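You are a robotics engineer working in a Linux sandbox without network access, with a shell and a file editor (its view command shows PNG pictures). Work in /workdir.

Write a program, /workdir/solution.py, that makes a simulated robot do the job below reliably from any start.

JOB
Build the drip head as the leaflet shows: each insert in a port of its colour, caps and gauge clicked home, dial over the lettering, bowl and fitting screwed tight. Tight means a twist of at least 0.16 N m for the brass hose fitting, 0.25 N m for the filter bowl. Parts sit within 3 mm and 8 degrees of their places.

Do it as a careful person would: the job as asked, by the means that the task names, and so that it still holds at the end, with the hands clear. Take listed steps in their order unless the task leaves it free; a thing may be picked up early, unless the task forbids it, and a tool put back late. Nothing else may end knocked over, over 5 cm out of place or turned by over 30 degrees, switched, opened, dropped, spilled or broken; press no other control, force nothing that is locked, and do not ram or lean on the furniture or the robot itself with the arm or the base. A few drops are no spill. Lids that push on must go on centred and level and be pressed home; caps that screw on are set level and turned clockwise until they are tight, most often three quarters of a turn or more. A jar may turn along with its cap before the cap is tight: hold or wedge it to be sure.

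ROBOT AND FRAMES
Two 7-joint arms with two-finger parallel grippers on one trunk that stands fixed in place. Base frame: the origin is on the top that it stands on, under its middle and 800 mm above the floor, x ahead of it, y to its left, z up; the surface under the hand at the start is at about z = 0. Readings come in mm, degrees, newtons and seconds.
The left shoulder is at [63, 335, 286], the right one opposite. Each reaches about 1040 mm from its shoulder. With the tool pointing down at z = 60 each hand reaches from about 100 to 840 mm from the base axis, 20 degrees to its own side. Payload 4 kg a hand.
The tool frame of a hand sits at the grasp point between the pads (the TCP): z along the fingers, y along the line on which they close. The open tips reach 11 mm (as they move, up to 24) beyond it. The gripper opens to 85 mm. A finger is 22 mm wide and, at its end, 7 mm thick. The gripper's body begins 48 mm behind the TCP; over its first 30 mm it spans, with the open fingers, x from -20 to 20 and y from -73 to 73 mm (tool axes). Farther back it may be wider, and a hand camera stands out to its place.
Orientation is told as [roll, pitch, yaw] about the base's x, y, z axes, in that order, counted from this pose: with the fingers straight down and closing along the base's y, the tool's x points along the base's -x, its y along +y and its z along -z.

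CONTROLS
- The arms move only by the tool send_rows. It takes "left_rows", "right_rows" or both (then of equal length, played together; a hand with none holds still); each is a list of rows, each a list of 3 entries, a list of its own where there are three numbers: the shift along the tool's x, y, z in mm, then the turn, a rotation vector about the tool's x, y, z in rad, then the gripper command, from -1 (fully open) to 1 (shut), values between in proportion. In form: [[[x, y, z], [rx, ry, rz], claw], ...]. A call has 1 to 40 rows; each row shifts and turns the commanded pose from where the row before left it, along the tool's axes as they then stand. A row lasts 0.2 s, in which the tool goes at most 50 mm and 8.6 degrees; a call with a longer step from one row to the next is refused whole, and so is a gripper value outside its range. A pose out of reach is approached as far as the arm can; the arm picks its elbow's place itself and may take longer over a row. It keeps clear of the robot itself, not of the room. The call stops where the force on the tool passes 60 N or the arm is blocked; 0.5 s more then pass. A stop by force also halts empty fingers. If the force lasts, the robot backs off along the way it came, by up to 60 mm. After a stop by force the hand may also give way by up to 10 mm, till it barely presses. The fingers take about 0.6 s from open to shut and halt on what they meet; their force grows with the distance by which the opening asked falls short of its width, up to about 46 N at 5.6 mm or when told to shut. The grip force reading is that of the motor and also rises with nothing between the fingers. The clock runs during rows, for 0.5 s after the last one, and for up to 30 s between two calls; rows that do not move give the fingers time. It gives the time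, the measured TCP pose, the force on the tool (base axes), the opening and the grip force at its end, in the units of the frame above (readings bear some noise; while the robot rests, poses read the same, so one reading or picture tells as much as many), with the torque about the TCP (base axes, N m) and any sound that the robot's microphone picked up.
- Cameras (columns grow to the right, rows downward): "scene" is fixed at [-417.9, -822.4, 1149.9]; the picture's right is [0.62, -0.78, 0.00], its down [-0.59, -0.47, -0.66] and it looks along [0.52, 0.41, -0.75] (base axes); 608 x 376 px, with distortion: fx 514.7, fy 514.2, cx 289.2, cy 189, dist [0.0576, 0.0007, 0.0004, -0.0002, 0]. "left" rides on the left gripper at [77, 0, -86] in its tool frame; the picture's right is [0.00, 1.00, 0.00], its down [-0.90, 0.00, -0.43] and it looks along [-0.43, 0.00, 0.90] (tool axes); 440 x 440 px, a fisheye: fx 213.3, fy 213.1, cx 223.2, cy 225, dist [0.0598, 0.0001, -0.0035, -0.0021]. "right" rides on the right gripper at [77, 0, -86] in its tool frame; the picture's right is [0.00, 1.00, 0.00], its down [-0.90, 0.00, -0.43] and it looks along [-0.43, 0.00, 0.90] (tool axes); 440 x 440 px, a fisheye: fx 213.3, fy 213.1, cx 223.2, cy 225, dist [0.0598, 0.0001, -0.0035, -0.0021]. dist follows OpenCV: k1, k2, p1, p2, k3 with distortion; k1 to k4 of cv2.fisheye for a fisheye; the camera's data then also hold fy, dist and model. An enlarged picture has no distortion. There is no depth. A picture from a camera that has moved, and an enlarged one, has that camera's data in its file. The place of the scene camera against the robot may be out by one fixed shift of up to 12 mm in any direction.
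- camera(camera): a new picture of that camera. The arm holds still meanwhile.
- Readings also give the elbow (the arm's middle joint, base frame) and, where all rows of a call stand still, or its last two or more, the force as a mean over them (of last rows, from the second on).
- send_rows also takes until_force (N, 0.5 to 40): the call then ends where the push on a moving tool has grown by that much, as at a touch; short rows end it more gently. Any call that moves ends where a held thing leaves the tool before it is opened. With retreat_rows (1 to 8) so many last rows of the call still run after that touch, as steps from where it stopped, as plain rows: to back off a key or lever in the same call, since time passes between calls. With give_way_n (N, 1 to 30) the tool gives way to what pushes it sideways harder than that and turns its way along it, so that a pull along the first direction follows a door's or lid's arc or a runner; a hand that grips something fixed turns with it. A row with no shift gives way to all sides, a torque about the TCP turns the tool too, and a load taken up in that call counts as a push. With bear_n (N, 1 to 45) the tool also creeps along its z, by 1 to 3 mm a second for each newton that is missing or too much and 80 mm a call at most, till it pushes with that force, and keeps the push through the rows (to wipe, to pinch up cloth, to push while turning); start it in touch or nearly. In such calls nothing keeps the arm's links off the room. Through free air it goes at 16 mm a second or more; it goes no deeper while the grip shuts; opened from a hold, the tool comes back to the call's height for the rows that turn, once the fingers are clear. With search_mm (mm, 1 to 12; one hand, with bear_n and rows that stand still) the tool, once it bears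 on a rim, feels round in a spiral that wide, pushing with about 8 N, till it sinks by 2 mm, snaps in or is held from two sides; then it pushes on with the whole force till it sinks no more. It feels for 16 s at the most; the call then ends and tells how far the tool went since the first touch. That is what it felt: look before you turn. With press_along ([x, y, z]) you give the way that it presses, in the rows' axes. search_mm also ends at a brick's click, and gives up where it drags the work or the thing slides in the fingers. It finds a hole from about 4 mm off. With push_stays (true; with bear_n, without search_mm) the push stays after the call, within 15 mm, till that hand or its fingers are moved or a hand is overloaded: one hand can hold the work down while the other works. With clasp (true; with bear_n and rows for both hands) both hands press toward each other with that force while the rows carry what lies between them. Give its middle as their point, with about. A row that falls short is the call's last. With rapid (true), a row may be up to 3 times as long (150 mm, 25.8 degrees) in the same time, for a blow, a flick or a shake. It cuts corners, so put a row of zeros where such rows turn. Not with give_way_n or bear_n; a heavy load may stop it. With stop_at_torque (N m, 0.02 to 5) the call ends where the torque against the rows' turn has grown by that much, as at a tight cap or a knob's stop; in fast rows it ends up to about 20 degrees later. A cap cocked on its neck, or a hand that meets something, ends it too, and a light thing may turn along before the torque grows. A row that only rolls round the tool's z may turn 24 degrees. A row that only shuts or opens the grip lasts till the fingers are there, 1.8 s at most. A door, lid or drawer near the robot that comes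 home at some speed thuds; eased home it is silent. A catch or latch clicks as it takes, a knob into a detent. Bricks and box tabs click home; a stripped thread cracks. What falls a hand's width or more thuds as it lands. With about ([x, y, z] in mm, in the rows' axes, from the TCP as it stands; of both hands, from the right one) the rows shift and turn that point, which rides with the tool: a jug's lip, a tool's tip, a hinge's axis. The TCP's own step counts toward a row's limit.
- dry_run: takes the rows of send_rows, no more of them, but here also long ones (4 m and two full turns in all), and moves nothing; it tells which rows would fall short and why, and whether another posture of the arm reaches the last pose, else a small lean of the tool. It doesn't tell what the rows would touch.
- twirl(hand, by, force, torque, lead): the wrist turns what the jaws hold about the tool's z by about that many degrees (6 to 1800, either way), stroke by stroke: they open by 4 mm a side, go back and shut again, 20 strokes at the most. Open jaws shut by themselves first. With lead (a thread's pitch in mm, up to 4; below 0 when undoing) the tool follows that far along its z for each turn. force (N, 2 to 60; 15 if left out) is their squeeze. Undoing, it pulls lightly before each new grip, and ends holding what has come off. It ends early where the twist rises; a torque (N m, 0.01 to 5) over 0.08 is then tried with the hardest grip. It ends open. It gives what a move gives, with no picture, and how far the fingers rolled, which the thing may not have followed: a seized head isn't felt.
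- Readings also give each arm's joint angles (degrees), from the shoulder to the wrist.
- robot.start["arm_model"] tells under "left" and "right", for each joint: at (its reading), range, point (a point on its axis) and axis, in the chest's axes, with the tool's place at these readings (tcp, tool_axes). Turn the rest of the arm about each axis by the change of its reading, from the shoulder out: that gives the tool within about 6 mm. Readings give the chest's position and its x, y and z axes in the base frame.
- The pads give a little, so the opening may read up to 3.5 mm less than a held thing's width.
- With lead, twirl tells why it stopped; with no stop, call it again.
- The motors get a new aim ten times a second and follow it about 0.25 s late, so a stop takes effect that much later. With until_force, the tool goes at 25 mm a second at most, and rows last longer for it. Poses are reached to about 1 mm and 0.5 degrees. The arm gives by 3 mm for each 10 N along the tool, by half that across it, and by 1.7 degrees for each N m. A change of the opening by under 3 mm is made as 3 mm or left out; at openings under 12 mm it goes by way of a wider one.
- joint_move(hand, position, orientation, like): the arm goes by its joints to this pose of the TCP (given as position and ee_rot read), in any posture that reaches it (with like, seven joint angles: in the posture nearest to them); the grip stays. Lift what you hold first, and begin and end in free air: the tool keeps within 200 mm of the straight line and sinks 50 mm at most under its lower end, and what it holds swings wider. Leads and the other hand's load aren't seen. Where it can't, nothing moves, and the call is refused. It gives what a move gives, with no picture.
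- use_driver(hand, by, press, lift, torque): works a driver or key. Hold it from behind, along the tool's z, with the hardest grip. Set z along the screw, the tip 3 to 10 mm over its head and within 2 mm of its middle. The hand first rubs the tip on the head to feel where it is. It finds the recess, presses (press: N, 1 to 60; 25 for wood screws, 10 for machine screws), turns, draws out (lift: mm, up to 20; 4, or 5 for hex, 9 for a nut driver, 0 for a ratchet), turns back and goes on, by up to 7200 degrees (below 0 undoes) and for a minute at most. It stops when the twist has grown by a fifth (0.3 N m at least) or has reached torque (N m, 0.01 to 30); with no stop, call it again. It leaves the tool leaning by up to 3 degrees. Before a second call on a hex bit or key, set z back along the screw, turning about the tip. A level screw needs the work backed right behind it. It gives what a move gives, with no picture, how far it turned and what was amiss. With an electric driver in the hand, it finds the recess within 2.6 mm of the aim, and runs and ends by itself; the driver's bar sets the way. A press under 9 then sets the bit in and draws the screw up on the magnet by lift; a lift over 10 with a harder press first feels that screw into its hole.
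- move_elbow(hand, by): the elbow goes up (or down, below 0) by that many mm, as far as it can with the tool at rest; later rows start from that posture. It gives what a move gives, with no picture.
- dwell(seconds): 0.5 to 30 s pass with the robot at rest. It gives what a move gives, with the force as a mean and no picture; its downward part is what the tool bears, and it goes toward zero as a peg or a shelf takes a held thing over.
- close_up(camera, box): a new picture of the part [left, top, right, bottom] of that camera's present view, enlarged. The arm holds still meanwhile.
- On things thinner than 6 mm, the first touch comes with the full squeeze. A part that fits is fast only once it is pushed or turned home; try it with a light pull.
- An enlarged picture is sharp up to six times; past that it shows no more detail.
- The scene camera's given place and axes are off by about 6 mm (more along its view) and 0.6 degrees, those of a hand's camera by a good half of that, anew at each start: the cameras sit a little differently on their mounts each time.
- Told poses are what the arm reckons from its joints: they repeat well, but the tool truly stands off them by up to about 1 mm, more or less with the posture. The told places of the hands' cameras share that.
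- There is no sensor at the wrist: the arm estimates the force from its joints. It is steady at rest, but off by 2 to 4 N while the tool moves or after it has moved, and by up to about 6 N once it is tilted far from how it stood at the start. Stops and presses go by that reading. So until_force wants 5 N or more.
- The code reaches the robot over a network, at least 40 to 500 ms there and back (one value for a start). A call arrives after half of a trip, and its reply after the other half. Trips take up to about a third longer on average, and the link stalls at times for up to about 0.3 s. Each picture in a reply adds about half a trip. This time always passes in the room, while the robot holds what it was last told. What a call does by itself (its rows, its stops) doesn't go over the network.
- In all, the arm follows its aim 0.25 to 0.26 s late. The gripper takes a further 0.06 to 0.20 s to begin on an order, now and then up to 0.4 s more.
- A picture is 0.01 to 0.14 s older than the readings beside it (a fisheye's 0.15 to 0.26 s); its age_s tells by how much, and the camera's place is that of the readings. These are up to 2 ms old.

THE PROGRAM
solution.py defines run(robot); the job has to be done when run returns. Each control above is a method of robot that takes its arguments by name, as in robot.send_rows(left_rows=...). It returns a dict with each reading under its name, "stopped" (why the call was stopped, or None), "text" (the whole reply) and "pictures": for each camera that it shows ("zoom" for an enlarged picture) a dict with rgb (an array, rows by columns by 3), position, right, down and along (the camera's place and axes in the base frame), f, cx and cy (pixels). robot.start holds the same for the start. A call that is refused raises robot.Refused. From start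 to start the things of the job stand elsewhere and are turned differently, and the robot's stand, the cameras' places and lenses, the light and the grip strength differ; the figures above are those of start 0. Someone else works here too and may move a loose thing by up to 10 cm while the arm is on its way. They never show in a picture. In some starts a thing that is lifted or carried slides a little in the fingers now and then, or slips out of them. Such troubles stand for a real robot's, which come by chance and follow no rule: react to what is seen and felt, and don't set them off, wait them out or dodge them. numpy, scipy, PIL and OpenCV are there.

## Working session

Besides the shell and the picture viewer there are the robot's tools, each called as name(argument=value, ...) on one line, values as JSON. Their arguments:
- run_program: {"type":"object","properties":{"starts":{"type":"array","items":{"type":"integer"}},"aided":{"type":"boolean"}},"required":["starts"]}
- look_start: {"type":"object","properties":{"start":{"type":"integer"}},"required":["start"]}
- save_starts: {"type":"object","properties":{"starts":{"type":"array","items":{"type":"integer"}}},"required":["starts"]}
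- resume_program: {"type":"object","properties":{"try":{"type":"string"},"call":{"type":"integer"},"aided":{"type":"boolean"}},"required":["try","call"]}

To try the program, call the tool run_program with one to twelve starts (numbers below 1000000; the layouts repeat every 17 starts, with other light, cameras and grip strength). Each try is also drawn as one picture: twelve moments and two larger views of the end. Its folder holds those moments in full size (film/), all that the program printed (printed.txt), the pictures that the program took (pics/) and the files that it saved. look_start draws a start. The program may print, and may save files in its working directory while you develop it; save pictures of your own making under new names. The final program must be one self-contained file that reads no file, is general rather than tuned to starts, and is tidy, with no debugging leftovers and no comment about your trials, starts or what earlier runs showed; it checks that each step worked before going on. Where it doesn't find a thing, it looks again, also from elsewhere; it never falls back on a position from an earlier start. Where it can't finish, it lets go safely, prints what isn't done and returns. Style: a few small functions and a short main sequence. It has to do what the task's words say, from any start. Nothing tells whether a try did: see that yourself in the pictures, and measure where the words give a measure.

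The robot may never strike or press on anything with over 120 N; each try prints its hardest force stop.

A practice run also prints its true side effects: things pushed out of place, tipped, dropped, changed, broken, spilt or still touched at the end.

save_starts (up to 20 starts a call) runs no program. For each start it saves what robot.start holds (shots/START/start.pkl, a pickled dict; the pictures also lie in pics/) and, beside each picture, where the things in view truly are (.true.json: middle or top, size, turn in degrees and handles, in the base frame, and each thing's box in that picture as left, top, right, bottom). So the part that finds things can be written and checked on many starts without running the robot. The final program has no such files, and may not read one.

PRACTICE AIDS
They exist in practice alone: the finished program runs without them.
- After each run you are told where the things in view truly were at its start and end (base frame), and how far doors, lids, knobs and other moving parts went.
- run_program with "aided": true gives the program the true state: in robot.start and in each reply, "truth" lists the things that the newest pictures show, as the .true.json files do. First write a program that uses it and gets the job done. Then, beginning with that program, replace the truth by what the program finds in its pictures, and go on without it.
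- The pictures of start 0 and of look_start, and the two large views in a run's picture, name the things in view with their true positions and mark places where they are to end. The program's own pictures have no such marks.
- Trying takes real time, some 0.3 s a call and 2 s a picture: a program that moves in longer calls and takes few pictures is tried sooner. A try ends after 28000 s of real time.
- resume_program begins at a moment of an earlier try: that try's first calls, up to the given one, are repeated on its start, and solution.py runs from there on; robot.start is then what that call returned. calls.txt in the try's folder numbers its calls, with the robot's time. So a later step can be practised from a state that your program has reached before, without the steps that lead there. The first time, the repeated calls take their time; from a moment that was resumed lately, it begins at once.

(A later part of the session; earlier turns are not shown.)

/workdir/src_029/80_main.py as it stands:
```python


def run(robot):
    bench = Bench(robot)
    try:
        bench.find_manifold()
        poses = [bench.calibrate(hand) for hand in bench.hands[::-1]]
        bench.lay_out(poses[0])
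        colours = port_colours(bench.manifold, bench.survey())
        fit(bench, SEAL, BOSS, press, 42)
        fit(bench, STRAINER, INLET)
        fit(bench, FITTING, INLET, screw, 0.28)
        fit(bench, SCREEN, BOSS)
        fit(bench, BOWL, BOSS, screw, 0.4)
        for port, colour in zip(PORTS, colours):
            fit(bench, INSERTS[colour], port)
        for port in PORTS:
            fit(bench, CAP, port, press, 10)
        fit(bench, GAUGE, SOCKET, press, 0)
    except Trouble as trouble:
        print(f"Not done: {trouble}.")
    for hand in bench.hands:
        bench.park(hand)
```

```bash
cd /workdir && cat src/70_work.py src/80_main.py
```

```text
# ---------------------------------------------------------------- moving parts

# The heights of a part's foot: clear of its seat, where it is let go, at rest, and home.
DEPTHS = {SEAL: (88.5, 88.5, 63, 49), STRAINER: (63.5, 55, 49, 49), FITTING: (77, 55, 55, 49),
          SCREEN: (84.4, 67.6, 67.6, 67.6), BOWL: (117.6, 60.2, 60.2, 54.5), CAP: (77, 50, 50, 49),
          GAUGE: (65.4, 50, 50, 48.3), **dict.fromkeys(INSERTS.values(), (63.2, 55, 49, 49))}


class Seat(Part):
    """A part in its place on the manifold, in the manifold's frame."""

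    def __init__(self, kind, place):
        self.place, self.examined, self.turned = place, False, 0
        self.clear, self.release, self.rest, self.home = DEPTHS[kind]
        super().__init__(kind, self.at(self.rest))

    def at(self, height):
        return pose(self.place + height * Z)


def inspect(bench, hand, part, views):
    """Adds a close look to the views of a part and corrects its pose; tells whether the hand is still over it."""
    hover, screens = hand.aim, nearby(bench.screens(part), part.centre, 200)
    views.append(hand.look(part.corners(22)))
    seen = fit_either_way(part.kind, part.pose, views, screens, 8, 0.08)
    if len(views) == 1 and (seen.score < 0.5 or angle(views[0].camera[:3, 3] - part.centre, Z) > 48):
        views[:0] = bench.surround(part.centre, [(yaw, 170, 55, 55) for yaw in (90, -90)], hand)
        seen = fit_either_way(part.kind, part.pose, views, screens, 16, 0)
    if seen.score < 0.4 or hand.aim is hover and likeness(part.kind, seen.pose, views[-1:], screens) < 0.3:
        hand.failures.append(hover @ pose(HOVER * Z))
        raise Trouble(f"the {part.kind.name} is not where it was seen")
    error = np.linalg.norm(seen.corners(0) - part.corners(0), axis=1).max()
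    part.pose, part.score = seen.pose, seen.score
    return hand.aim is hover and error < 3 + len(views)


def reach_for(bench, part, moves):
    """Brings an open hand over a part, for the best of the moves that an arm can make."""
    tried = []
    for move in moves:
        hand, tool = move.hand, part.pose @ move.hold.tool
        if len(tried) < 12 and not any(h is hand and np.allclose(T[:3, :3], tool[:3, :3], atol=0.2) for h, T in tried):
            tried.append((hand, tool))
            hand.asked = move.hold.width + 2 * move.hold.room
            if bench.travel(hand, tool @ pose(-HOVER * Z), [tool, raised(tool, 60)]):
                return move
    raise Trouble(f"neither hand gets at the {part.kind.name}")


def approach(bench, part, seat):
    """Chooses a move, and chooses again as long as a close look finds the part otherwise than thought."""
    views = []
    for _ in range(4):
        move = reach_for(bench, part, plan(bench, part, seat))
        if inspect(bench, move.hand, part, views):
            return move
    raise Trouble(f"the {part.kind.name} does not keep its place")


def take(move, part):
    """Grips a part and lifts it; notes how it lies in the hand."""
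    hand, hold = move.hand, move.hold
    tool = part.pose @ hold.tool
    hand.failures.append(tool)
    hand.settle(tool @ pose(-45 * Z))
    hand.feel(45 * tool[:3, 2])
    miss = carry(np.linalg.inv(tool), hand.pose[:3, 3][None])[0]
    if abs(miss[2]) > 4.5 or abs(hand.grip(hold.width - 6) - hold.width) > 4:
        let_go(move)
        raise Trouble(f"the fingers did not close on the {part.kind.name}")
    move.source, move.grasp = hand.aim, np.linalg.inv(hold.tool @ pose(miss * (1, 0, 1)))
    hand.load = Part(part.kind, move.grasp).corners(0)
    hand.move(raised(hand.aim, 20), raised(hand.aim, 50), step=15)


def let_go(move):
    hand = move.hand
    hand.load = np.zeros((0, 3))
    hand.grip(move.hold.width + 2 * move.hold.room)
    hand.move(hand.aim @ pose(-20 * Z), hand.aim @ pose(-HOVER * Z), step=15)


def bring(bench, move, part, height):
    """Carries the held part to a place over the best goal that the arm can reach."""
    for goal in move.goals[:20]:
        tool = goal @ move.hold.tool
        if bench.travel(move.hand, raised(tool, height), [tool, tool @ pose(-HOVER * Z)], part):
            return goal
    raise Trouble(f"the {move.hand.side} arm cannot bring the {part.kind.name} where it has to go")


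def check_grasp(move, part, also=np.zeros((0, 3))):
    """Looks at the held part, which may have slid, and at some points near it."""
    hand = move.hand
    held = Part(part.kind, hand.pose @ move.grasp)
    view = hand.look(np.vstack([held.corners(12), also]))
    if abs(hand.read("opening") - move.hold.width) > 4:
        raise Trouble(f"the {part.kind.name} is no longer held as it was")
    if part.kind is not SEAL:
        seen = fit_held(part.kind, held.pose, view, [])
        if seen.score > 0.3:
            move.grasp = np.linalg.inv(hand.pose) @ seen.pose
    return view


def put_down(bench, move, part):
    """Sets the held part down on the bench."""
    hand = move.hand
    goal = bring(bench, move, part, 30)
    check_grasp(move, part)
    hand.settle(raised(goal @ np.linalg.inv(move.grasp), 8))
    hand.feel(-16 * Z, 6)
    part.pose = pose((hand.pose @ move.grasp - goal)[:3, 3] * (1, 1, 0)) @ goal
    part.moves += 1
    let_go(move)


def insert(bench, move, part, seat):
    """Lowers the held part into its seat and lets go of it."""
    hand, clear = move.hand, seat.clear - seat.release
    goal = np.linalg.inv(bench.manifold) @ bring(bench, move, part, clear + 14)
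    for attempt in range(3):
        view = check_grasp(move, part, carry(bench.manifold, seat.place + lattice((-28, 28), (-28, 28), [55])))
        if not bench.refit([view], seat.place, Part(part.kind, hand.pose @ move.grasp).solids) and not seat.examined:
            raise Trouble(f"the {part.kind.name}'s seat is not where it was")
        tool = bench.manifold @ goal @ np.linalg.inv(move.grasp)
        hand.settle(raised(tool, clear + 4 * (clear > 0)))
        if part.kind is SEAL:
            return let_go(move)
        hand.feel(-(clear + 9) * Z, 6)
        if hand.pose[2, 3] - tool[2, 3] > 4 and attempt:
            hand.send([hand.aim] * 3, bear_n=8, search_mm=4, press_along=(-hand.aim[2, :3]).tolist())
        if hand.pose[2, 3] - tool[2, 3] < 4:
            return let_go(move)
        hand.move(raised(tool, clear + 14), step=10)
    raise Trouble(f"the {part.kind.name} does not go into its seat")


def is_seated(bench, seat, views):
    """Whether the views show a part in the seat; the seal may lie askew, but has to ring the boss."""
    if seat.kind is SEAL:
        rays = [[turn(Z, a)[:3, 0] * r + z * Z for r in range(18, 31, 2) for z in (56, 68)] for a in range(0, 360, 30)]
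        tints = [view.tint(carry(bench.manifold, seat.place + rays), SEAL.colour) for view in views]
        return np.sum(np.max(tints, axis=(0, 2)) > 0.6) > 9
    screens = nearby(bench.screens(seat), carry(bench.manifold, [seat.place + 90 * Z]), 100)
    return any(likeness(seat.kind, bench.manifold @ seat.at(height), views, screens) > 0.35
               for height in np.arange(seat.rest, seat.home - 1, -2.8))


def advance(bench, seat):
    """Brings a part to its seat, or to a place on the bench if it has to be turned or freed first."""
    part = bench.part = bench.choose(seat.kind)
    move = bench.move = approach(bench, part, seat)
    take(move, part)
    if move.purpose == "seat":
        insert(bench, move, part, seat)
        part.pose = bench.manifold @ seat.pose
        if not is_seated(bench, seat, [move.hand.look(part.corners(25))]):
            raise Trouble(f"the {seat.kind.name} is not to be seen in its seat")
        bench.loose.remove(part)
        bench.fitted.append(seat)
    else:
        put_down(bench, move, part)
    move.hand.failures.pop()
    bench.part = bench.move = None


def put_back(bench):
    """Sets down a part that is still held, where it was taken from if the arm gets there."""
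    move, part = bench.move, bench.part
    if move and len(move.hand.load):
        hand = move.hand
        if hand.grip(hand.asked) > hand.asked + 2.5:
            hand.send([raised(hand.aim, 25)], step=10)
            bench.travel(hand, raised(move.source, 30), but=part)
            hand.feel(-hand.pose[2, 3] * Z)
        part.pose = hand.pose @ move.grasp
        let_go(move)


def recover(bench, seat):
    """After trouble: frees the hands, and looks at the seat and for the part in question."""
    put_back(bench)
    lift_off(bench.hands[1])
    if seat in bench.fitted:
        bench.fitted.remove(seat)
    views = bench.examine(seat.place)
    seat.examined, part, bench.part, bench.move = True, bench.part, None, None
    if is_seated(bench, seat, views) and (seat.rest > seat.home or is_felt(bench, seat)):
        bench.fitted.append(seat)
    if part in bench.loose:
        bench.loose.remove(part)
        bench.doubted.append(part)
        if bench.missing(part.kind):
            bench.search(part.centre)


# ---------------------------------------------------------------- making parts fast

def stand_over(bench, hands, seat, tools, opening, avoid=()):
    """Brings a hand over the easiest of some tool poses, which are told in the manifold's frame."""
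    poses = bench.manifold @ np.array(tools)
    risks = risk(raised(poses, 8), opening, 2, bench.obstacles(seat) + [*avoid], bench.floors).clip(0, 20)
    options = [(cost + 2 * (np.linalg.norm((hand.aim - T)[:3, 3]) > 200) + np.linalg.norm((hand.aim - T)[:3, :3]) / 5,
                hand, T, tool) for hand in hands for cost, T, tool in zip(effort(hand, poses) + risks, poses, tools)]
    for cost, hand, T, tool in sorted(options, key=lambda option: option[0])[:30]:
        hand.asked = opening
        if cost < np.inf and bench.travel(hand, raised(T, 45), [raised(T, -3)]):
            place = tool[:3, 3] * (1, 1, 0)
            view = hand.look(carry(bench.manifold, place + lattice((-45, 45), (-45, 45), (DECK, tool[2, 3]))))
            if not bench.refit([view], place) and not seat.examined:
                raise Trouble(f"the {seat.kind.name}'s seat is not where it was")
            return hand, bench.manifold @ tool
    raise Trouble(f"no hand gets to the {seat.kind.name}")


def tips_over(bench, seat, height, opening, leans=(0, -8, 8)):
    """Brings a hand over a seat; gives it and the pose in which its finger tips are at that height."""
    tools = [tool_pose(seat.place + height * Z, yaw) @ turn(Y, lean) @ pose((-8 * np.sign(lean), 0, -tip_reach(opening)))
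             for yaw in HEADINGS for lean in leans]
    return stand_over(bench, bench.hands, seat, tools, opening)


def bear_down(hand, tool, start, limit):
    """Presses down from `start` over a pose, till it is there, a click comes or the force is at the limit.

    The hand gives way to forces from the side, lifts off again and tells how far short it stayed.
    """
    hand.settle(raised(tool, start))
    unloaded = hand.read("force")
    for _ in range(20):
        force, short = hand.read("force") - unloaded, hand.pose[2, 3] - tool[2, 3]
        if hand.clicked or force[2] > limit or short < 0.7:
            break
        step = min(short + 0.5, 5 if force[2] < limit - 8 else 3)
        hand.send([pose(force * (0.1, 0.1, 0) - step * Z) @ hand.aim], touching=True)
    hand.move(raised(tool, start), raised(tool, 30), step=10)
    return short


def is_felt(bench, seat):
    """Whether the finger tips meet the top of a part that drops into its seat."""
    hand, tool = tips_over(bench, seat, seat.home + seat.kind.height - 6, 2 * seat.kind.radius - 8)
    return abs(bear_down(hand, tool, 12, 8) - 6) < 3


def press(bench, seat, shoulder, opening):
    """Presses a part till it clicks, on its face that lies at the height `shoulder`."""
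    hand, tool = tips_over(bench, seat, seat.home + shoulder - 6, opening)
    bear_down(hand, tool, 13, 49)
    if not any(each.clicked for each in bench.hands):
        raise Trouble(f"the {seat.kind.name} has not clicked home")


def press_seal(bench, seat):
    """Walks the seal down its boss in short strokes, crosswise in turn, so that it does not jam askew."""
    hand, tool = tips_over(bench, seat, seat.home + SEAL.height, 44, [0])
    crosswise = [T for T in (tool @ turn(Z, 90), tool @ turn(Z, -90)) if hand.reaches([raised(T, 30), T])]
    reached = [18, 18]
    for stroke, T in zip(range(16), itertools.cycle([tool, *crosswise[:1]])):
        depth = max(max(reached[-2:]) - 5, -2.5)
        hand.move(raised(T, 30))
        reached.append(depth + bear_down(hand, raised(T, depth), 24 - depth, 18 + 2 * stroke))
        if np.abs(reached[-2:]).max() < 1.8:
            return
    raise Trouble("the seal has not gone home")


def press_gauge(bench, seat):
    """Presses the gauge home, provided that its dial faces the lettering."""
    views = bench.examine(seat.place)
    seen = fit_resting(GAUGE, bench.manifold @ seat.pose, views, bench.screens(seat), 2)
    if angle(seen.pose[:3, 0], bench.manifold[:3, 0]) > 4:
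        bench.fitted.remove(seat)
        bench.loose.append(seen)
    else:
        press(bench, seat, GAUGE.height, 0)


def hold_down(bench, hand, seat):
    """Has a hand bear on the manifold between its farthest ports, leaning away from the seat."""
    tools = [tool_pose(PORTS[[0, 1, 3, 4]].mean(0) + (DECK + 3) * Z, yaw, (x, y, 0)) @ pose(-tip_reach(0) * Z)
             for yaw in HEADINGS for x in (15, 25) for y in (-10, 0, 10, 20)]
    swept = placed(bench.manifold, [rod(seat.place + 150 * Z, seat.place + 500 * Z, 130)])
    hand, tool = stand_over(bench, [hand], seat, tools, 0, swept)
    hand.settle(raised(tool, 8))
    hand.bearing = True
    if not hand.feel(-20 * Z):
        raise Trouble("the manifold is not to be felt")
    hand.send([hand.aim] * 6, bear_n=20, push_stays=True, press_along=(-hand.aim[2, :3]).tolist())


def lift_off(hand):
    if hand.bearing:
        hand.bearing = False
        hand.send([raised(hand.aim, 25), raised(hand.aim, 70)], step=10)


def screw(bench, seat, depth, torque):
    """Turns a part clockwise till it is tight, while the other hand holds the manifold down."""
    opening = 2 * seat.kind.radius + 12
    hold_down(bench, bench.hands[1], seat)
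    tools = [tool_pose(seat.place + (seat.rest + depth + tip_reach(opening)) * Z, yaw) for yaw in HEADINGS]
    hand, tool = stand_over(bench, bench.hands[:1], seat, tools, opening)
    hand.settle(raised(tool, 30))
    hand.feel(-30 * Z)
    for _ in range(4):
        reply = hand.note(hand.robot.twirl(hand=hand.side, by=720, force=30, torque=torque, lead=3))
        hand.aim, tight = hand.pose, "rose to the torque" in reply["text"]
        seat.turned += reply["fingers rolled"]
        if tight:
            break
    hand.move(raised(hand.aim, 20), raised(hand.aim, 70), step=15)
    lift_off(bench.hands[1])
    if not tight or seat.turned < 540:
        raise Trouble(f"the {seat.kind.name} has not run down its thread and become tight")


def fit(bench, kind, place, fasten=None, *how):
    """Fits one part and makes it fast; after trouble it takes stock and tries again."""
    seat, troubled = Seat(kind, place), False
    for hand in bench.hands:
        hand.clicked = False
    for _ in range(14):
        try:
            if troubled:
                recover(bench, seat)
            troubled = False
            if seat not in bench.fitted:
                advance(bench, seat)
            if fasten and seat in bench.fitted:
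                fasten(bench, seat, *how)
            if seat in bench.fitted:
                seat.pose = seat.at(seat.home)
                return
        except (Trouble, bench.hands[0].robot.Refused) as trouble:
            print(f"Trying again: {trouble}.")
            troubled = True
    raise Trouble(f"the {kind.name} could not be fitted")


def assemble(bench):
    bench.find_manifold()
    bench.lay_out([bench.calibrate(hand) for hand in bench.hands[::-1]][0])
    colours = port_colours(bench.manifold, bench.survey())
    fit(bench, SEAL, BOSS, press_seal)
    fit(bench, STRAINER, INLET)
    fit(bench, FITTING, INLET, screw, 14, 0.26)
    fit(bench, SCREEN, BOSS)
    fit(bench, BOWL, BOSS, screw, 40, 0.38)
    for port, colour in zip(PORTS, colours):
        fit(bench, INSERTS[colour], port)
    for port in PORTS:
        fit(bench, CAP, port, press, 33, 13)
    fit(bench, GAUGE, SOCKET, press_gauge)


def withdraw(bench):
    put_back(bench)
    lift_off(bench.hands[1])
    for hand in bench.hands:
        bench.park(hand)


def run(robot):
    bench = Bench(robot)
    for stage in (assemble, withdraw):
        try:
            stage(bench)
        except (Trouble, robot.Refused) as trouble:
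            print(f"Not done: {trouble}.")
```

```bash
cd /workdir && cat exp/dbg.py build.sh mk.sh lg.sh ed.py sh.py t8.py zv.py; ls runs | tail -20; free -m; df -h /workdir | tail -1
```

```text
# ---- development tracing
import pickle, time, sys
np.set_printoptions(suppress=True, precision=1, linewidth=200)
NAMES={'red flow insert':'red insert','green flow insert':'green insert','blue flow insert':'blue insert','inlet strainer':'strainer','orange seal':'seal','filter screen':'screen','barbed cap':'cap','brass hose fitting':'fitting','filter bowl':'bowl','pressure gauge':'gauge'}
KINDS = [SEAL, STRAINER, SCREEN, FITTING, BOWL, *INSERTS.values(), CAP, GAUGE]
G=dict(n=0,calls=0,pics=0,t0=time.time(),truth=[],clock=0,views=[])
def log(*a):
    with open('log.txt','a') as f: _print(f"[{G['calls']} {G['clock']:.0f}s {time.time()-G['t0']:.0f}r]",*a,file=f)
import builtins
_print=builtins.print
def print(*a): log('>>>',*a); _print(*a)
class Pk(pickle.Pickler):
    def persistent_id(s,o): return ('k',o.name) if isinstance(o,Kind) else ('r',0) if isinstance(o,Spy) else ('c',o.__name__) if isinstance(o,type) and o.__name__ in ('Bench','Hand','Part','Seat') else None
class Un(pickle.Unpickler):
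    def persistent_load(s,p): return [k for k in KINDS if k.name==p[1]][0] if p[0]=='k' else G['robot'] if p[0]=='r' else globals()[p[1]]
def save(b): Pk(open(f"state{G.get('step',0):02d}.pkl",'wb')).dump((G['calls'],G.get('step',0),G['colours'],b.__dict__))
def terr(kind,T):
    c=carry(T,[kind.height/2*Z])[0]
    L=[(np.linalg.norm(c-t['centre']),t) for t in G['truth'] if NAMES.get(t['name'])==kind.name]
    if not L: return ''
    d,t=min(L,key=lambda x:x[0]); return f"err {c-t['centre']} tilt {t.get('tilt')}"
def shot(tag,view,items,scr=[]):
    im=view.rgb[:,:,::-1].astype(np.uint8).copy()
    for shape,T,col in items:
        for u in view.pixels(view.trace(shape,T,2.0,scr)[0]): cv2.circle(im,(int(round(u[0])),int(round(u[1]))),0,col,-1)
    G['n']+=1; cv2.putText(im,f"{G['n']} {tag}",(3,14),0,0.5,(0,255,255),1); cv2.imwrite(f"d{G['n']:03d}.jpg",im,[1,92]); return f"#{G['n']}"
def tl(T): return f"t{angle(T[:3,2],-Z):.0f}{'u' if T[2,0]>0.05 else 'd' if T[2,0]<-0.05 else ''}y{tilt_and_yaw(T)[1]:.0f}"
def wrap(owner,name):
    def deco(f):
        orig=getattr(owner,name) if owner else globals()[name]
        g=lambda *a,**k: f(orig,*a,**k)
        setattr(owner,name,g) if owner else globals().__setitem__(name,g)
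    return deco
class Spy:
    def __init__(s,r): s.r=r; s.start=r.start; s.Refused=r.Refused; G['truth']=r.start.get('truth',[])
    def __getattr__(s,n):
        def f(**k):
            r=getattr(s.r,n)(**k); G['calls']+=1
            G['truth']=r.get('truth') or G['truth']; G['clock']=r.get('clock',G['clock'])
            if n=='joint_move': log('    unwind',k['hand'],r['stopped'])
            if n=='twirl' or 'bear_n' in k: log('   ',n,r['stopped'],{a:b for a,b in r.items() if not a.startswith(('left','right','chest','clock','text','pictures','truth','stopped'))},[r[x] for x in r if x.endswith('_position') and (k.get('hand','?') in x or x[:-9]+'_rows' in k)],r['right_force'])
            elif r.get('heard') or r.get('stopped') and 'changed by' not in r['stopped']: log('    !',r.get('heard'),r.get('stopped'))
            if n=='send_rows' and 'short' in r['text']: log('    short:',r['text'][:200].replace('\n',' '))
            if n=='dry_run' and 'fall short' in r['text']: G['dry']=G.get('dry',0)+1; G['why']=r['text']
            return r
        return f
@wrap(Hand,'emerge')
def _(o,h,s):
    a=h.aim; o(h,s)
    if h.aim is not a: log('    emerge',a[:3,3],h.aim[:3,3])
@wrap(Hand,'look')
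def _(o,h,p):
    G['view']=o(h,p); return G['view']
@wrap(Bench,'detect')
def _(o,b,views,*a):
    old=list(b.loose); o(b,views,*a)
    for p in b.loose:
        if p not in old: log('  found',p.kind.name,p.centre,'|' if p.stands else '_',f'{p.score:.2f}',terr(p.kind,p.pose))
    if len(views)<=4:
        for v in views: shot('search',v,[(p.kind.shape,p.pose,(0,0,255)) for p in b.loose])
@wrap(None,'reach_for')
def _(o,b,part,moves):
    G['dry']=0
    try: m=o(b,part,moves)
    except Trouble: log('  noway',len(moves),G['dry'],G.get('why','')[:300]); raise
    log(f"{part.kind.name} {part.centre} {m.purpose} {m.hand.side} cost {m.cost:.1f} (#{moves.index(m)}, dry {G['dry']}) {tl(part.pose@m.hold.tool)} > {tl(m.goals[0]@m.hold.tool)} w{m.hold.width} r{m.hold.room}"); return m
@wrap(None,'fit_either_way')
def _(o,*a):
    G['seen']=o(*a); return G['seen']
@wrap(None,'inspect')
def _(o,b,h,part,views):
    old=part.corners(0); e='?'; n=len(views)
    try: e=o(b,h,part,views); return e
    finally: log(f"  inspect {e} n{len(views)} {G['seen'].score:.2f} moved {np.linalg.norm(G['seen'].corners(0)-old,axis=1).max():.1f}",terr(part.kind,G['seen'].pose),*[shot('inspect',v,[(part.kind.shape,G['seen'].pose,(0,0,255))]) for v in (views[n:] or views)[::2]])
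@wrap(None,'fit_held')
def _(o,kind,T,view,scr):
    p=o(kind,T,view,scr); h=view.hand.pose; c=[kind.middle*Z]
    log(f"  held {p.score:.2f} slid {(carry(p.pose,c)-carry(T,c))[0]@h[:3,:3]} rot {rotvec(p.pose@np.linalg.inv(T))@h[:3,:3]} op {view.hand.read('opening')}",terr(kind,p.pose),shot('held',view,[(kind.shape,p.pose,(0,0,255))])); return p
@wrap(Bench,'refit')
def _(o,b,views,place,*a,**k):
    old=b.manifold; sc=[]; om=match
    globals()['match']=lambda *a:(sc.append(om(*a)),G.__setitem__('sh',a))[0] or sc[-1]
    try: r=o(b,views,place,*a,**k)
    finally: globals()['match']=om
    log(f"  refit {r} {np.round(np.array(sc)*100)} by {(carry(b.manifold,[place])-carry(old,[place]))[0][:2]} at {carry(b.manifold,[place])[0][:2]} yaw {rotvec(b.manifold)[2]:.2f}",views and shot('refit',views[-1],[(G['sh'][0],b.manifold,(0,255,255))],G['sh'][3])); return r
@wrap(Hand,'feel')
def _(o,h,shift,*a):
    p=h.pose[:3,3]; r=o(h,shift,*a); log(f"  feel {r} went {(h.pose[:3,3]-p)@unit(shift):.1f}/{np.linalg.norm(shift):.0f} side {h.pose[:3,3]-p-unit(shift)*((h.pose[:3,3]-p)@unit(shift))} F {h.read('force')}"); return r
@wrap(None,'is_seated')
def _(o,b,seat,views):
    sc=[]; ol=likeness
    globals()['likeness']=lambda *a:(sc.append(ol(*a)),sc[-1])[1]
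    r=o(b,seat,views); globals()['likeness']=ol
    T=b.manifold@seat.pose; log('  seated',r,len(views),np.round(np.array(sc)*100),terr(seat.kind,T),shot('seated',views[0],[(seat.kind.shape,T,(0,0,255))])); return r
@wrap(None,'bear_down')
def _(o,*a):
    tr=[]; os=Hand.send
    def send(h,*a,**k):
        r=os(h,*a,**k)
        if k.get('touching'): tr.append(f"{h.pose[2,3]-tip_reach(h.asked):.1f}:{h.read('force')[2]:.0f}"); G['F']=h.read('force'); G['tl']=h.side+tl(h.pose)
        return r
    Hand.send=send
    try: return o(*a)
    finally: Hand.send=os; b,seat=G['seat']; log('  press',G.get('tl'),' '.join(tr),G.get('F'),terr(seat.kind,b.manifold@pose(seat.place+seat.home*Z)))
@wrap(None,'screw')
def _(o,b,seat,*a):
    r=o(b,seat,*a); log('  screw',r,terr(seat.kind,b.manifold@pose(seat.place+seat.home*Z))); return r
@wrap(None,'stand_over')
def _(o,b,hands,seat,*a):
    G['dry']=0; G['seat']=b,seat; h,T=o(b,hands,seat,*a); log('  over',seat.kind.name,h.side,tl(T),'dry',G['dry']); return h,T
@wrap(None,'port_colours')
def _(o,*a):
    if not RESUME: G['colours']=o(*a); log(G['colours'])
    return G['colours']
@wrap(None,'fit')
def _(o,b,kind,place,*a):
    if G.get('step',0)==0 and not RESUME: save(b); log('SAVED 0')
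    G['step']=G.get('step',0)+1
    if G['step']>G.get('skip',0) and (not ONLY or G['step'] in ONLY):
        o(b,kind,place,*a); save(b); log('DONE',G['step'],kind.name)
@wrap(None,'run')
def _(o,robot):
    G['robot']=Spy(robot)
    if RESUME:
        G['calls'],G['skip'],G['colours'],d=Un(open(RESUME,'rb')).load(); survey=Bench.survey
        Bench.__init__=lambda b,r: b.__dict__.update(d)
        Bench.find_manifold=Bench.calibrate=Bench.lay_out=lambda *a: None
        Bench.survey=lambda b: survey(b) if G.get('step') else None
    try: o(G['robot'])
    finally: log('end')
#!/bin/bash
# usage: build.sh main.py  (concatenates the numbered sources and the given main)
cd /workdir; cat src/[1-8]*.py "$@" > solution.py; python3 -m py_compile solution.py
#!/bin/bash
# usage: mk.sh [state.pkl|-] [steps]   (development build with tracing)
cd /workdir; R=None; [ -n "$1" ] && [ "$1" != - ] && R="'/workdir/$1'"
echo "RESUME=$R; ONLY=[$2]" > /tmp/cfg.py; ./build.sh /tmp/cfg.py exp/dbg.py
#!/bin/bash
# usage: lg.sh run_start [sed range] : compact log
sed -n "${2:-1,\$}p" /workdir/runs/$1/log.txt | grep -v "refit True\|  over \|snap None" | sed -E 's/ [0-9]+s [0-9]+r\]/]/; s/  +/ /g; s/side \[[^]]*\] //; s/ \((right|left) hand\)//; s/cost //; s/; the commanded pose.*//; s/\[ /[/g' | cut -c1-${3:-170}
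def sub(f,a,b):
    f=[x for x in __import__('glob').glob('/workdir/src/*')+__import__('glob').glob('/workdir/exp/*') if f in x][0]
    s=open(f).read(); assert s.count(a)==1,(f,a,s.count(a)); open(f,'w').write(s.replace(a,b))
import sys,glob
from montage import montage
d=glob.glob(f'/workdir/runs/{sys.argv[1]}*')[0]
fs=[f'{d}/d{int(n):03d}.jpg' for n in sys.argv[2:]]
montage(fs,'/workdir/v/a.png',min(3,len(fs)) if len(fs)!=4 else 2,1.0,False)
import sys,time,pickle
from offl import *
g=lib(); globals().update(g)
class Un(pickle.Unpickler):
    def persistent_load(s,p): return [k for k in KINDS if k.name==p[1]][0] if p[0]=='k' else None if p[0]=='r' else globals()[p[1]]
def load(f):
    c,step,col,d=Un(open(f,'rb')).load(); b=Bench.__new__(Bench); d.pop('floors',None); b.__dict__.update(d); return b
def tl(T): return f"t{angle(T[:3,2],-Z):.0f}{'u' if T[2,0]>0.05 else 'd' if T[2,0]<-0.05 else ''}y{tilt_and_yaw(T)[1]:.0f}"
def show(b,p,seat,n=1):
    t=time.time(); ms=plan(b,p,seat)
    print(p.kind.name,p.centre.round(),'|' if p.stands else '_',len(ms),f'{time.time()-t:.1f}s',[f"{m.purpose} {m.hand.side} {m.cost:.1f} hold{m.hold.cost:.1f} {tl(p.pose@m.hold.tool)}>{tl(m.goals[0]@m.hold.tool)} {m.goals[0][:2,3].round()}" for m in ms[:n]])
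if __name__=='__main__':
    b=load('runs/029_start9/state01.pkl'); b.scenery=TRUNK+b.scenery[len(TRUNK):]
    p=[p for p in b.loose if p.kind is STRAINER][0]
    show(b,p,Seat(STRAINER,INLET))
    p.pose=pose((53,20,0))@STRAINER.lying(110); show(b,p,Seat(STRAINER,INLET),2)
    for p in b.loose:
        if p.kind in (CAP,*INSERTS.values()): show(b,p,Seat(p.kind,PORTS[1]))
from t8 import *
import json
def zview(run,call,b,side=None,opening=85):
    f=sorted(glob.glob(f'runs/{run}/pics/*_zoom.png'),key=lambda f:int(f.split('/')[-1][:-9]))[zooms(run,0,9999).index(call)][:-4]; pic=json.load(open(f+'.json')); pic['rgb']=cv2.imread(f+'.png')[:,:,::-1].copy()
    vs=[]
    for h in b.hands:
        if side in (None,h.side):
            h.pose=camera_pose(pic)@np.linalg.inv(h.eye); h.reply=dict(h.reply); h.reply[h.side+'_opening']=opening
            vs.append(View(pic,h))
    return max(vs,key=lambda v:match(MANIFOLD,b.manifold,v))
def zooms(run,a,z): return [int(l.split()[0]) for l in open(f'runs/{run}/calls.txt') if 'close_up' in l and a<int(l.split()[0])<=z]
025_start5
025_start7
025_start8
026_start10
026_start9
027_start9
028_start0
029_start0
029_start9
030_start0
031_start0
031_start9
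032_start9
033_start0
033_start1
034_start0
035_start0
036_start2
036_start3
036_start4
               total        used        free      shared  buff/cache   available
Mem:            3984         327        3641          13         248        3657
Swap:              0           0           0
/dev/vda        252G  3.0G   79G   4% /
```

```bash
cd /workdir && grep -n "DONE 17" runs/036_start3/log.txt; n=$(grep -n "DONE 17" runs/036_start3/log.txt | cut -d: -f1); sed -n "$n,$((n+40))p" runs/036_start3/log.txt | cut -c1-220; kill $(pgrep -f load.txt) 2>/dev/null; ps aux | head -20
```

```text
248:[798 1448s 2288r] DONE 17 cap
[798 1448s 2288r] DONE 17 cap
[800 1455s 2295r] gauge [190.8  30.1  23. ] lay right cost 15.0 (#0, dry 0) t1y-161 > t0y-120 w44 r7
[807 1468s 2307r]   inspect False n3 0.52 moved 1.7  #97 #98
[809 1475s 2314r] gauge [191.3  29.6  22.8] lay right cost 15.1 (#0, dry 0) t2y-161 > t0y-120 w44 r7
[810 1475s 2315r]   inspect True n4 0.48 moved 2.0  #99
[814 1482s 2320r]   feel False went 44.4/45 side [-0.1 -0.3  0. ] F [ 2.9  1.  -0.3]
[819 1488s 2332r]   held 0.47 slid [0.1 0.1 2.3] rot [-0.1  1.   0. ] op 44.0  #100
[823 1493s 2338r]   feel True went 8.9/16 side [0.  0.3 0. ] F [ 2.7 -1.1  1. ]
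[827 1502s 2346r] gauge [218.9 261.5  10. ] seat right cost 4.1 (#0, dry 0) t50uy-75 > t40dy180 w44 r7
[828 1502s 2346r]   inspect True n1 0.70 moved 1.5  #101
[832 1509s 2352r]   feel False went 46.1/45 side [-0.1 -0.5 -0.5] F [-0.5  1.   1.7]
[837 1519s 2365r]   held 0.74 slid [-0.6  0.2  3. ] rot [-0.4 -0.4  0.2] op 44.0  #102
[837 1519s 2366r]   refit True [78. 78.] by [-0.2 -0.6] at [ 297.5 -160. ] yaw -0.00 #103
[839 1523s 2371r]   feel True went 5.9/24 side [0.1 0.2 0. ] F [ 0.4  2.9 -0.2]
[841 1524s 2374r]   held 0.76 slid [-0.1 -0.1  0.8] rot [-0.1  0.4  0.1] op 44.0  #104
[841 1524s 2375r]   refit True [83. 83.] by [0.4 0.4] at [ 297.9 -159.6] yaw -0.04 #105
[845 1530s 2383r]   feel True went 4.6/24 side [ 0.2 -0.3  0. ] F [ 0.   2.1 -0.3]
[846 1544s 2428r]     send_rows stopped in row 3 (right hand): it sank and bears again, or is held from two sides; the commanded pose is now the measured one {'the right tool went since the first touch': [5.1, -0.8, -17.
[849 1547s 2436r]   seated False 1 [10.]  #106
[849 1547s 2436r] >>> Trying again: the gauge is not to be seen in its seat.
[867 1590s 2477r]   refit True [87. 85. 83. 80. 87. 85. 83. 80.] by [0.4 0.5] at [ 298.3 -159.1] yaw 0.69 #107
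[867 1590s 2477r]   seated False 4 [12.]  #108
[955 1711s 2621r]   found gauge [49.2  7.8 10. ] _ 0.50 
[955 1711s 2623r]   noway 0 0 right hand would fall short: row 7, 8, 9, 10, 11, 12 (row 7: joint 6, 7 at its end (1 is at the shoulder); short by 15.0 mm and 7.0 degrees; another posture of the arm reaches the last pose)
[955 1711s 2623r] >>> Trying again: neither hand gets at the gauge.
[973 1774s 2674r]   refit True [84. 83. 86. 82. 84. 83. 86. 82.] by [ 0.3 -0.1] at [ 298.6 -159.2] yaw 0.69 #113
[973 1774s 2674r]   seated False 4 [12.]  #114
[1047 1890s 2777r]     unwind left None
[1062 1901s 2810r]   found gauge [49.8 10.1 10. ] _ 0.37 
[1062 1901s 2812r]   noway 0 0 right hand would fall short: row 6, 7, 8, 9, 10 (row 6: joint 6, 7 at its end (1 is at the shoulder); short by 104.0 mm and 4.0 degrees; another posture of the arm reaches the last pose)
[1062 1901s 2812r] >>> Trying again: neither hand gets at the gauge.
[1074 1942s 2845r]   refit True [86. 85. 85. 82. 86. 85. 85. 82.] by [-0.1  0.1] at [ 298.5 -159.1] yaw 0.68 #119
[1074 1942s 2845r]   seated False 4 [13.]  #120
[1150 2064s 2955r]     unwind left None
[1165 2076s 2989r]   found gauge [50.3  7.  10. ] _ 0.30 
[1165 2076s 2992r]   noway 0 0 right hand would fall short: row 6, 7, 8, 9, 10 (row 6: joint 6, 7 at its end (1 is at the shoulder); short by 104.0 mm and 4.0 degrees; another posture of the arm reaches the last pose)
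[1165 2076s 2992r] >>> Trying again: neither hand gets at the gauge.
[1177 2116s 3025r]   refit True [84. 85. 86. 82. 84. 85. 86. 82.] by [-0.  -0.1] at [ 298.5 -159.2] yaw 0.71 #125
[1177 2116s 3025r]   seated False 4 [14.]  #126
[1249 2219s 3119r]     unwind left None
[1264 2231s 3150r]   found gauge [48.5 10.5 10. ] _ 0.29 
USER       PID %CPU %MEM    VSZ   RSS TTY      STAT START   TIME COMMAND
root         1  0.2  0.3  65920 13600 ?        S<Ll Jan01   1:31 /process_api --firecracker-init --addr 0.0.0.0:2024 --max-ws-buffer-size 32768 --block-local-connections --log-vsock-port 5002 --control-vsock-port 5001 --listen-vsock-port 2024 --tcp-readiness-only --auth-required
root         2  0.0  0.0      0     0 ?        S    Jan01   0:00 [kthreadd]
root         3  0.0  0.0      0     0 ?        S    Jan01   0:00 [pool_workqueue_release]
root         4  0.0  0.0      0     0 ?        I<   Jan01   0:00 [kworker/R-rcu_gp]
root         5  0.0  0.0      0     0 ?        I<   Jan01   0:00 [kworker/R-sync_wq]
root         6  0.0  0.0      0     0 ?        I<   Jan01   0:00 [kworker/R-kvfree_rcu_reclaim]
root         7  0.0  0.0      0     0 ?        I<   Jan01   0:00 [kworker/R-slub_flushwq]
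root         8  0.0  0.0      0     0 ?        I<   Jan01   0:00 [kworker/R-netns]
root        10  0.0  0.0      0     0 ?        I<   Jan01   0:00 [kworker/0:0H-kblockd]
root        13  0.0  0.0      0     0 ?        I<   Jan01   0:00 [kworker/R-mm_percpu_wq]
root        14  0.0  0.0      0     0 ?        S    Jan01   0:00 [ksoftirqd/0]
root        15  0.0  0.0      0     0 ?        I    Jan01   0:03 [rcu_preempt]
root        16  0.0  0.0      0     0 ?        S    Jan01   0:00 [rcu_exp_par_gp_kthread_worker/0]
root        17  0.0  0.0      0     0 ?        S    Jan01   0:00 [rcu_exp_gp_kthread_worker]
root        18  0.0  0.0      0     0 ?        S    Jan01   0:00 [migration/0]
root        19  0.0  0.0      0     0 ?        I<   Jan01   0:00 [kworker/R-vmap_drain]
root        20  0.0  0.0      0     0 ?        I<   Jan01   0:00 [kworker/R-vmap_drain_helpers]
root        21  0.0  0.0      0     0 ?        S    Jan01   0:00 [cpuhp/0]
root        22  0.0  0.0      0     0 ?        S    Jan01   0:00 [cpuhp/1]
```

```bash
cd /workdir && grep -h "held " runs/036_start[234]/log.txt runs/033_start[01]/log.txt | sed -E 's/.*held //; s/ #.*//' | cut -c1-120 | awk 'NR%3==0' | head -50; ls runs/036_start2 | grep -v "^d[0-9]" | head -40
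```

```text
thing left the tool; the commanded pose is now the measured one
0.71 slid [0.2 0.3 1.5] rot [-0.1 -0.2 -0.1] op 34.0 err [-0.3  0.5 -0.6] tilt 0
0.52 slid [-0.2  0.2 -3.2] rot [-0.   8.4  0.1] op 52.7 
0.69 slid [-0.3 -0.3  1.5] rot [ 0.2 -0.6  0. ] op 13.9 err [ 1.1 -0.  -1.6] tilt 1
0.55 slid [-0.6  0.   0.7] rot [ 0.1 -1.  -0. ] op 13.9 err [-0.2  0.  -2. ] tilt 2
0.75 slid [-0.1  0.2  2. ] rot [-0.1 -0.2 -0. ] op 13.9 err [ 0.5 -0.1 -1.3] tilt 0
0.62 slid [ 0.4 -0.1  0.6] rot [-0.   0.3  0. ] op 27.9 err [ 0.5  0.9 -0.2] tilt 0
0.66 slid [ 0.4 -0.1  2.1] rot [ 0.2  0.7 -0.1] op 27.5 err [ 0.8 -0.6  0.1] tilt 0
0.42 slid [ 0.1 -0.1  1.1] rot [ 0.1  0.1 -0.1] op 46.9 err [-0.2  1.7 -0.4] tilt 94
thing left the tool; the commanded pose is now the measured one
0.69 slid [-0.6 -0.  -0.8] rot [ 0.2 -0.9 -0.2] op 33.2 err [-0.1 -0.2  0.6] tilt 1
0.72 slid [ 0.1 -0.3  0.3] rot [-0.1  0.6 -0. ] op 53.2 
0.75 slid [-0.4  0.3  0.4] rot [-0.2 -0.6  0.1] op 14.1 err [-1.2 -0.2 -0.6] tilt 2
0.70 slid [-0.3 -0.2  1.6] rot [ 0.1 -0.5  0. ] op 14.1 err [ 0.6 -0.2 -1.1] tilt 0
0.55 slid [-0.  -0.1 -0.7] rot [ 0.1 -0.7  0. ] op 27.3 err [-0.7 -0.9  0.2] tilt 1
0.63 slid [-0.2  0.3  0.1] rot [-0.1 -0.  -0.1] op 27.9 err [ 0.7 -0.6 -0.1] tilt 1
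0.59 slid [0.2 0.  0.5] rot [-0.1 -0.2 -0.3] op 27.5 err [ 0.4 -1.1 -1.4] tilt 0
thing left the tool; the commanded pose is now the measured one
0.76 slid [-0.1 -0.1  0.8] rot [-0.1  0.4  0.1] op 44.0 
thing left the tool; the commanded pose is now the measured one
0.76 slid [-0.3 -0.5  0.2] rot [ 0.4 -0.6  0. ] op 16.1 err [ 0.1 -1.   0. ] tilt 0
0.73 slid [ 0.   0.8 -0.3] rot [-0.2  0.1 -0. ] op 26.8 err [-1.5 -0.5  0.1] tilt 0
0.69 slid [-0.5 -0.2  0. ] rot [ 0.2 -0.8 -0. ] op 14.0 err [-0.7 -0.3 -0.3] tilt 0
0.49 slid [-0.6 -0.2  0.2] rot [ 0.1 -1.  -0. ] op 14.0 err [-1.   0.  -0.5] tilt 0
0.69 slid [-0.3  0.1  0.4] rot [ 0.1 -0.2 -0. ] op 28.1 err [-0.5  0.4  0.3] tilt 0
0.63 slid [-0.3  0.4 -0.1] rot [-0.1  0.2 -0.1] op 27.3 err [ 0.3 -0.5  0.4] tilt 2
0.69 slid [0.3 0.5 1.9] rot [-0.3 -0.   0. ] op 27.3 err [-1.   1.1 -0.1] tilt 0
0.47 slid [-0.6  0.7 -0.9] rot [-0.4 -0.9  0.3] op 27.3 err [-0.7 -0.4  0.6] tilt 90
thing left the tool; the commanded pose is now the measured one
0.68 slid [0.1 0.9 0.4] rot [-0.4 -0.6  0.2] op 34.0 err [ 0.2  1.  -0.7] tilt 1
0.69 slid [0.4 0.  0.3] rot [ 0.2  0.6 -0. ] op 54.0 
thing left the tool; the commanded pose is now the measured one.
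0.74 slid [-0.2 -0.3  0.2] rot [ 0.2 -0.3 -0.1] op 14.0 err [-0.8  0.3 -0.7] tilt 0
0.68 slid [-0.4  0.4 -0.6] rot [-0.3 -0.7  0.1] op 27.6 err [ 0.8 -1.   0.1] tilt 2
thing left the tool; the commanded pose is now the measured one.
0.64 slid [-0.5 -0.1  0.9] rot [ 0.1 -0.2 -0.1] op 27.6 err [-0.1 -0.8 -0. ] tilt 1
0.67 slid [-0.  -0.4 -0.7] rot [0.2 0.2 0.2] op 27.2 err [ 0.4  0.  -0.1] tilt 90
0.79 slid [-0.5 -0.1  0.2] rot [ 0.1 -0.9  0. ] op 16.1 err [ 1.2 -1.7 -0.5] tilt 0
0.71 slid [-0.1  0.3 -0.2] rot [-0.2 -0.1  0. ] op 26.7 err [ 0.2 -0.8  0.4] tilt 0
0.66 slid [-0.3  0.2  0.9] rot [-0.2 -0.5 -0. ] op 13.6 err [-0.2 -0.9 -0.8] tilt 1
0.58 slid [-0.6  0.1 -0.8] rot [-0.1 -1.   0. ] op 13.6 err [ 1.4 -0.5  0.7] tilt 1
0.65 slid [0.1 0.2 0.1] rot [-0.2 -0.4 -0. ] op 27.3 err [ 0.3 -1.4  0.1] tilt 90
0.58 slid [0.1 0.1 1.2] rot [-0.1 -0.1 -0.1] op 27.3 err [ 0.4 -0.9 -0.3] tilt 0
0.57 slid [-0.2 -0.3  3. ] rot [ 0.1 -0.5 -0.1] op 27.3 err [-1.8  0.8 -5.2] tilt 1
calls.txt
film
film.png
log.txt
pics
printed.txt
solution.py
state00.pkl
state01.pkl
state02.pkl
state03.pkl
state04.pkl
state05.pkl
state06.pkl
state07.pkl
state08.pkl
state09.pkl
state10.pkl
state11.pkl
state12.pkl
state13.pkl
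state14.pkl
state15.pkl
state16.pkl
state17.pkl
state18.pkl
```

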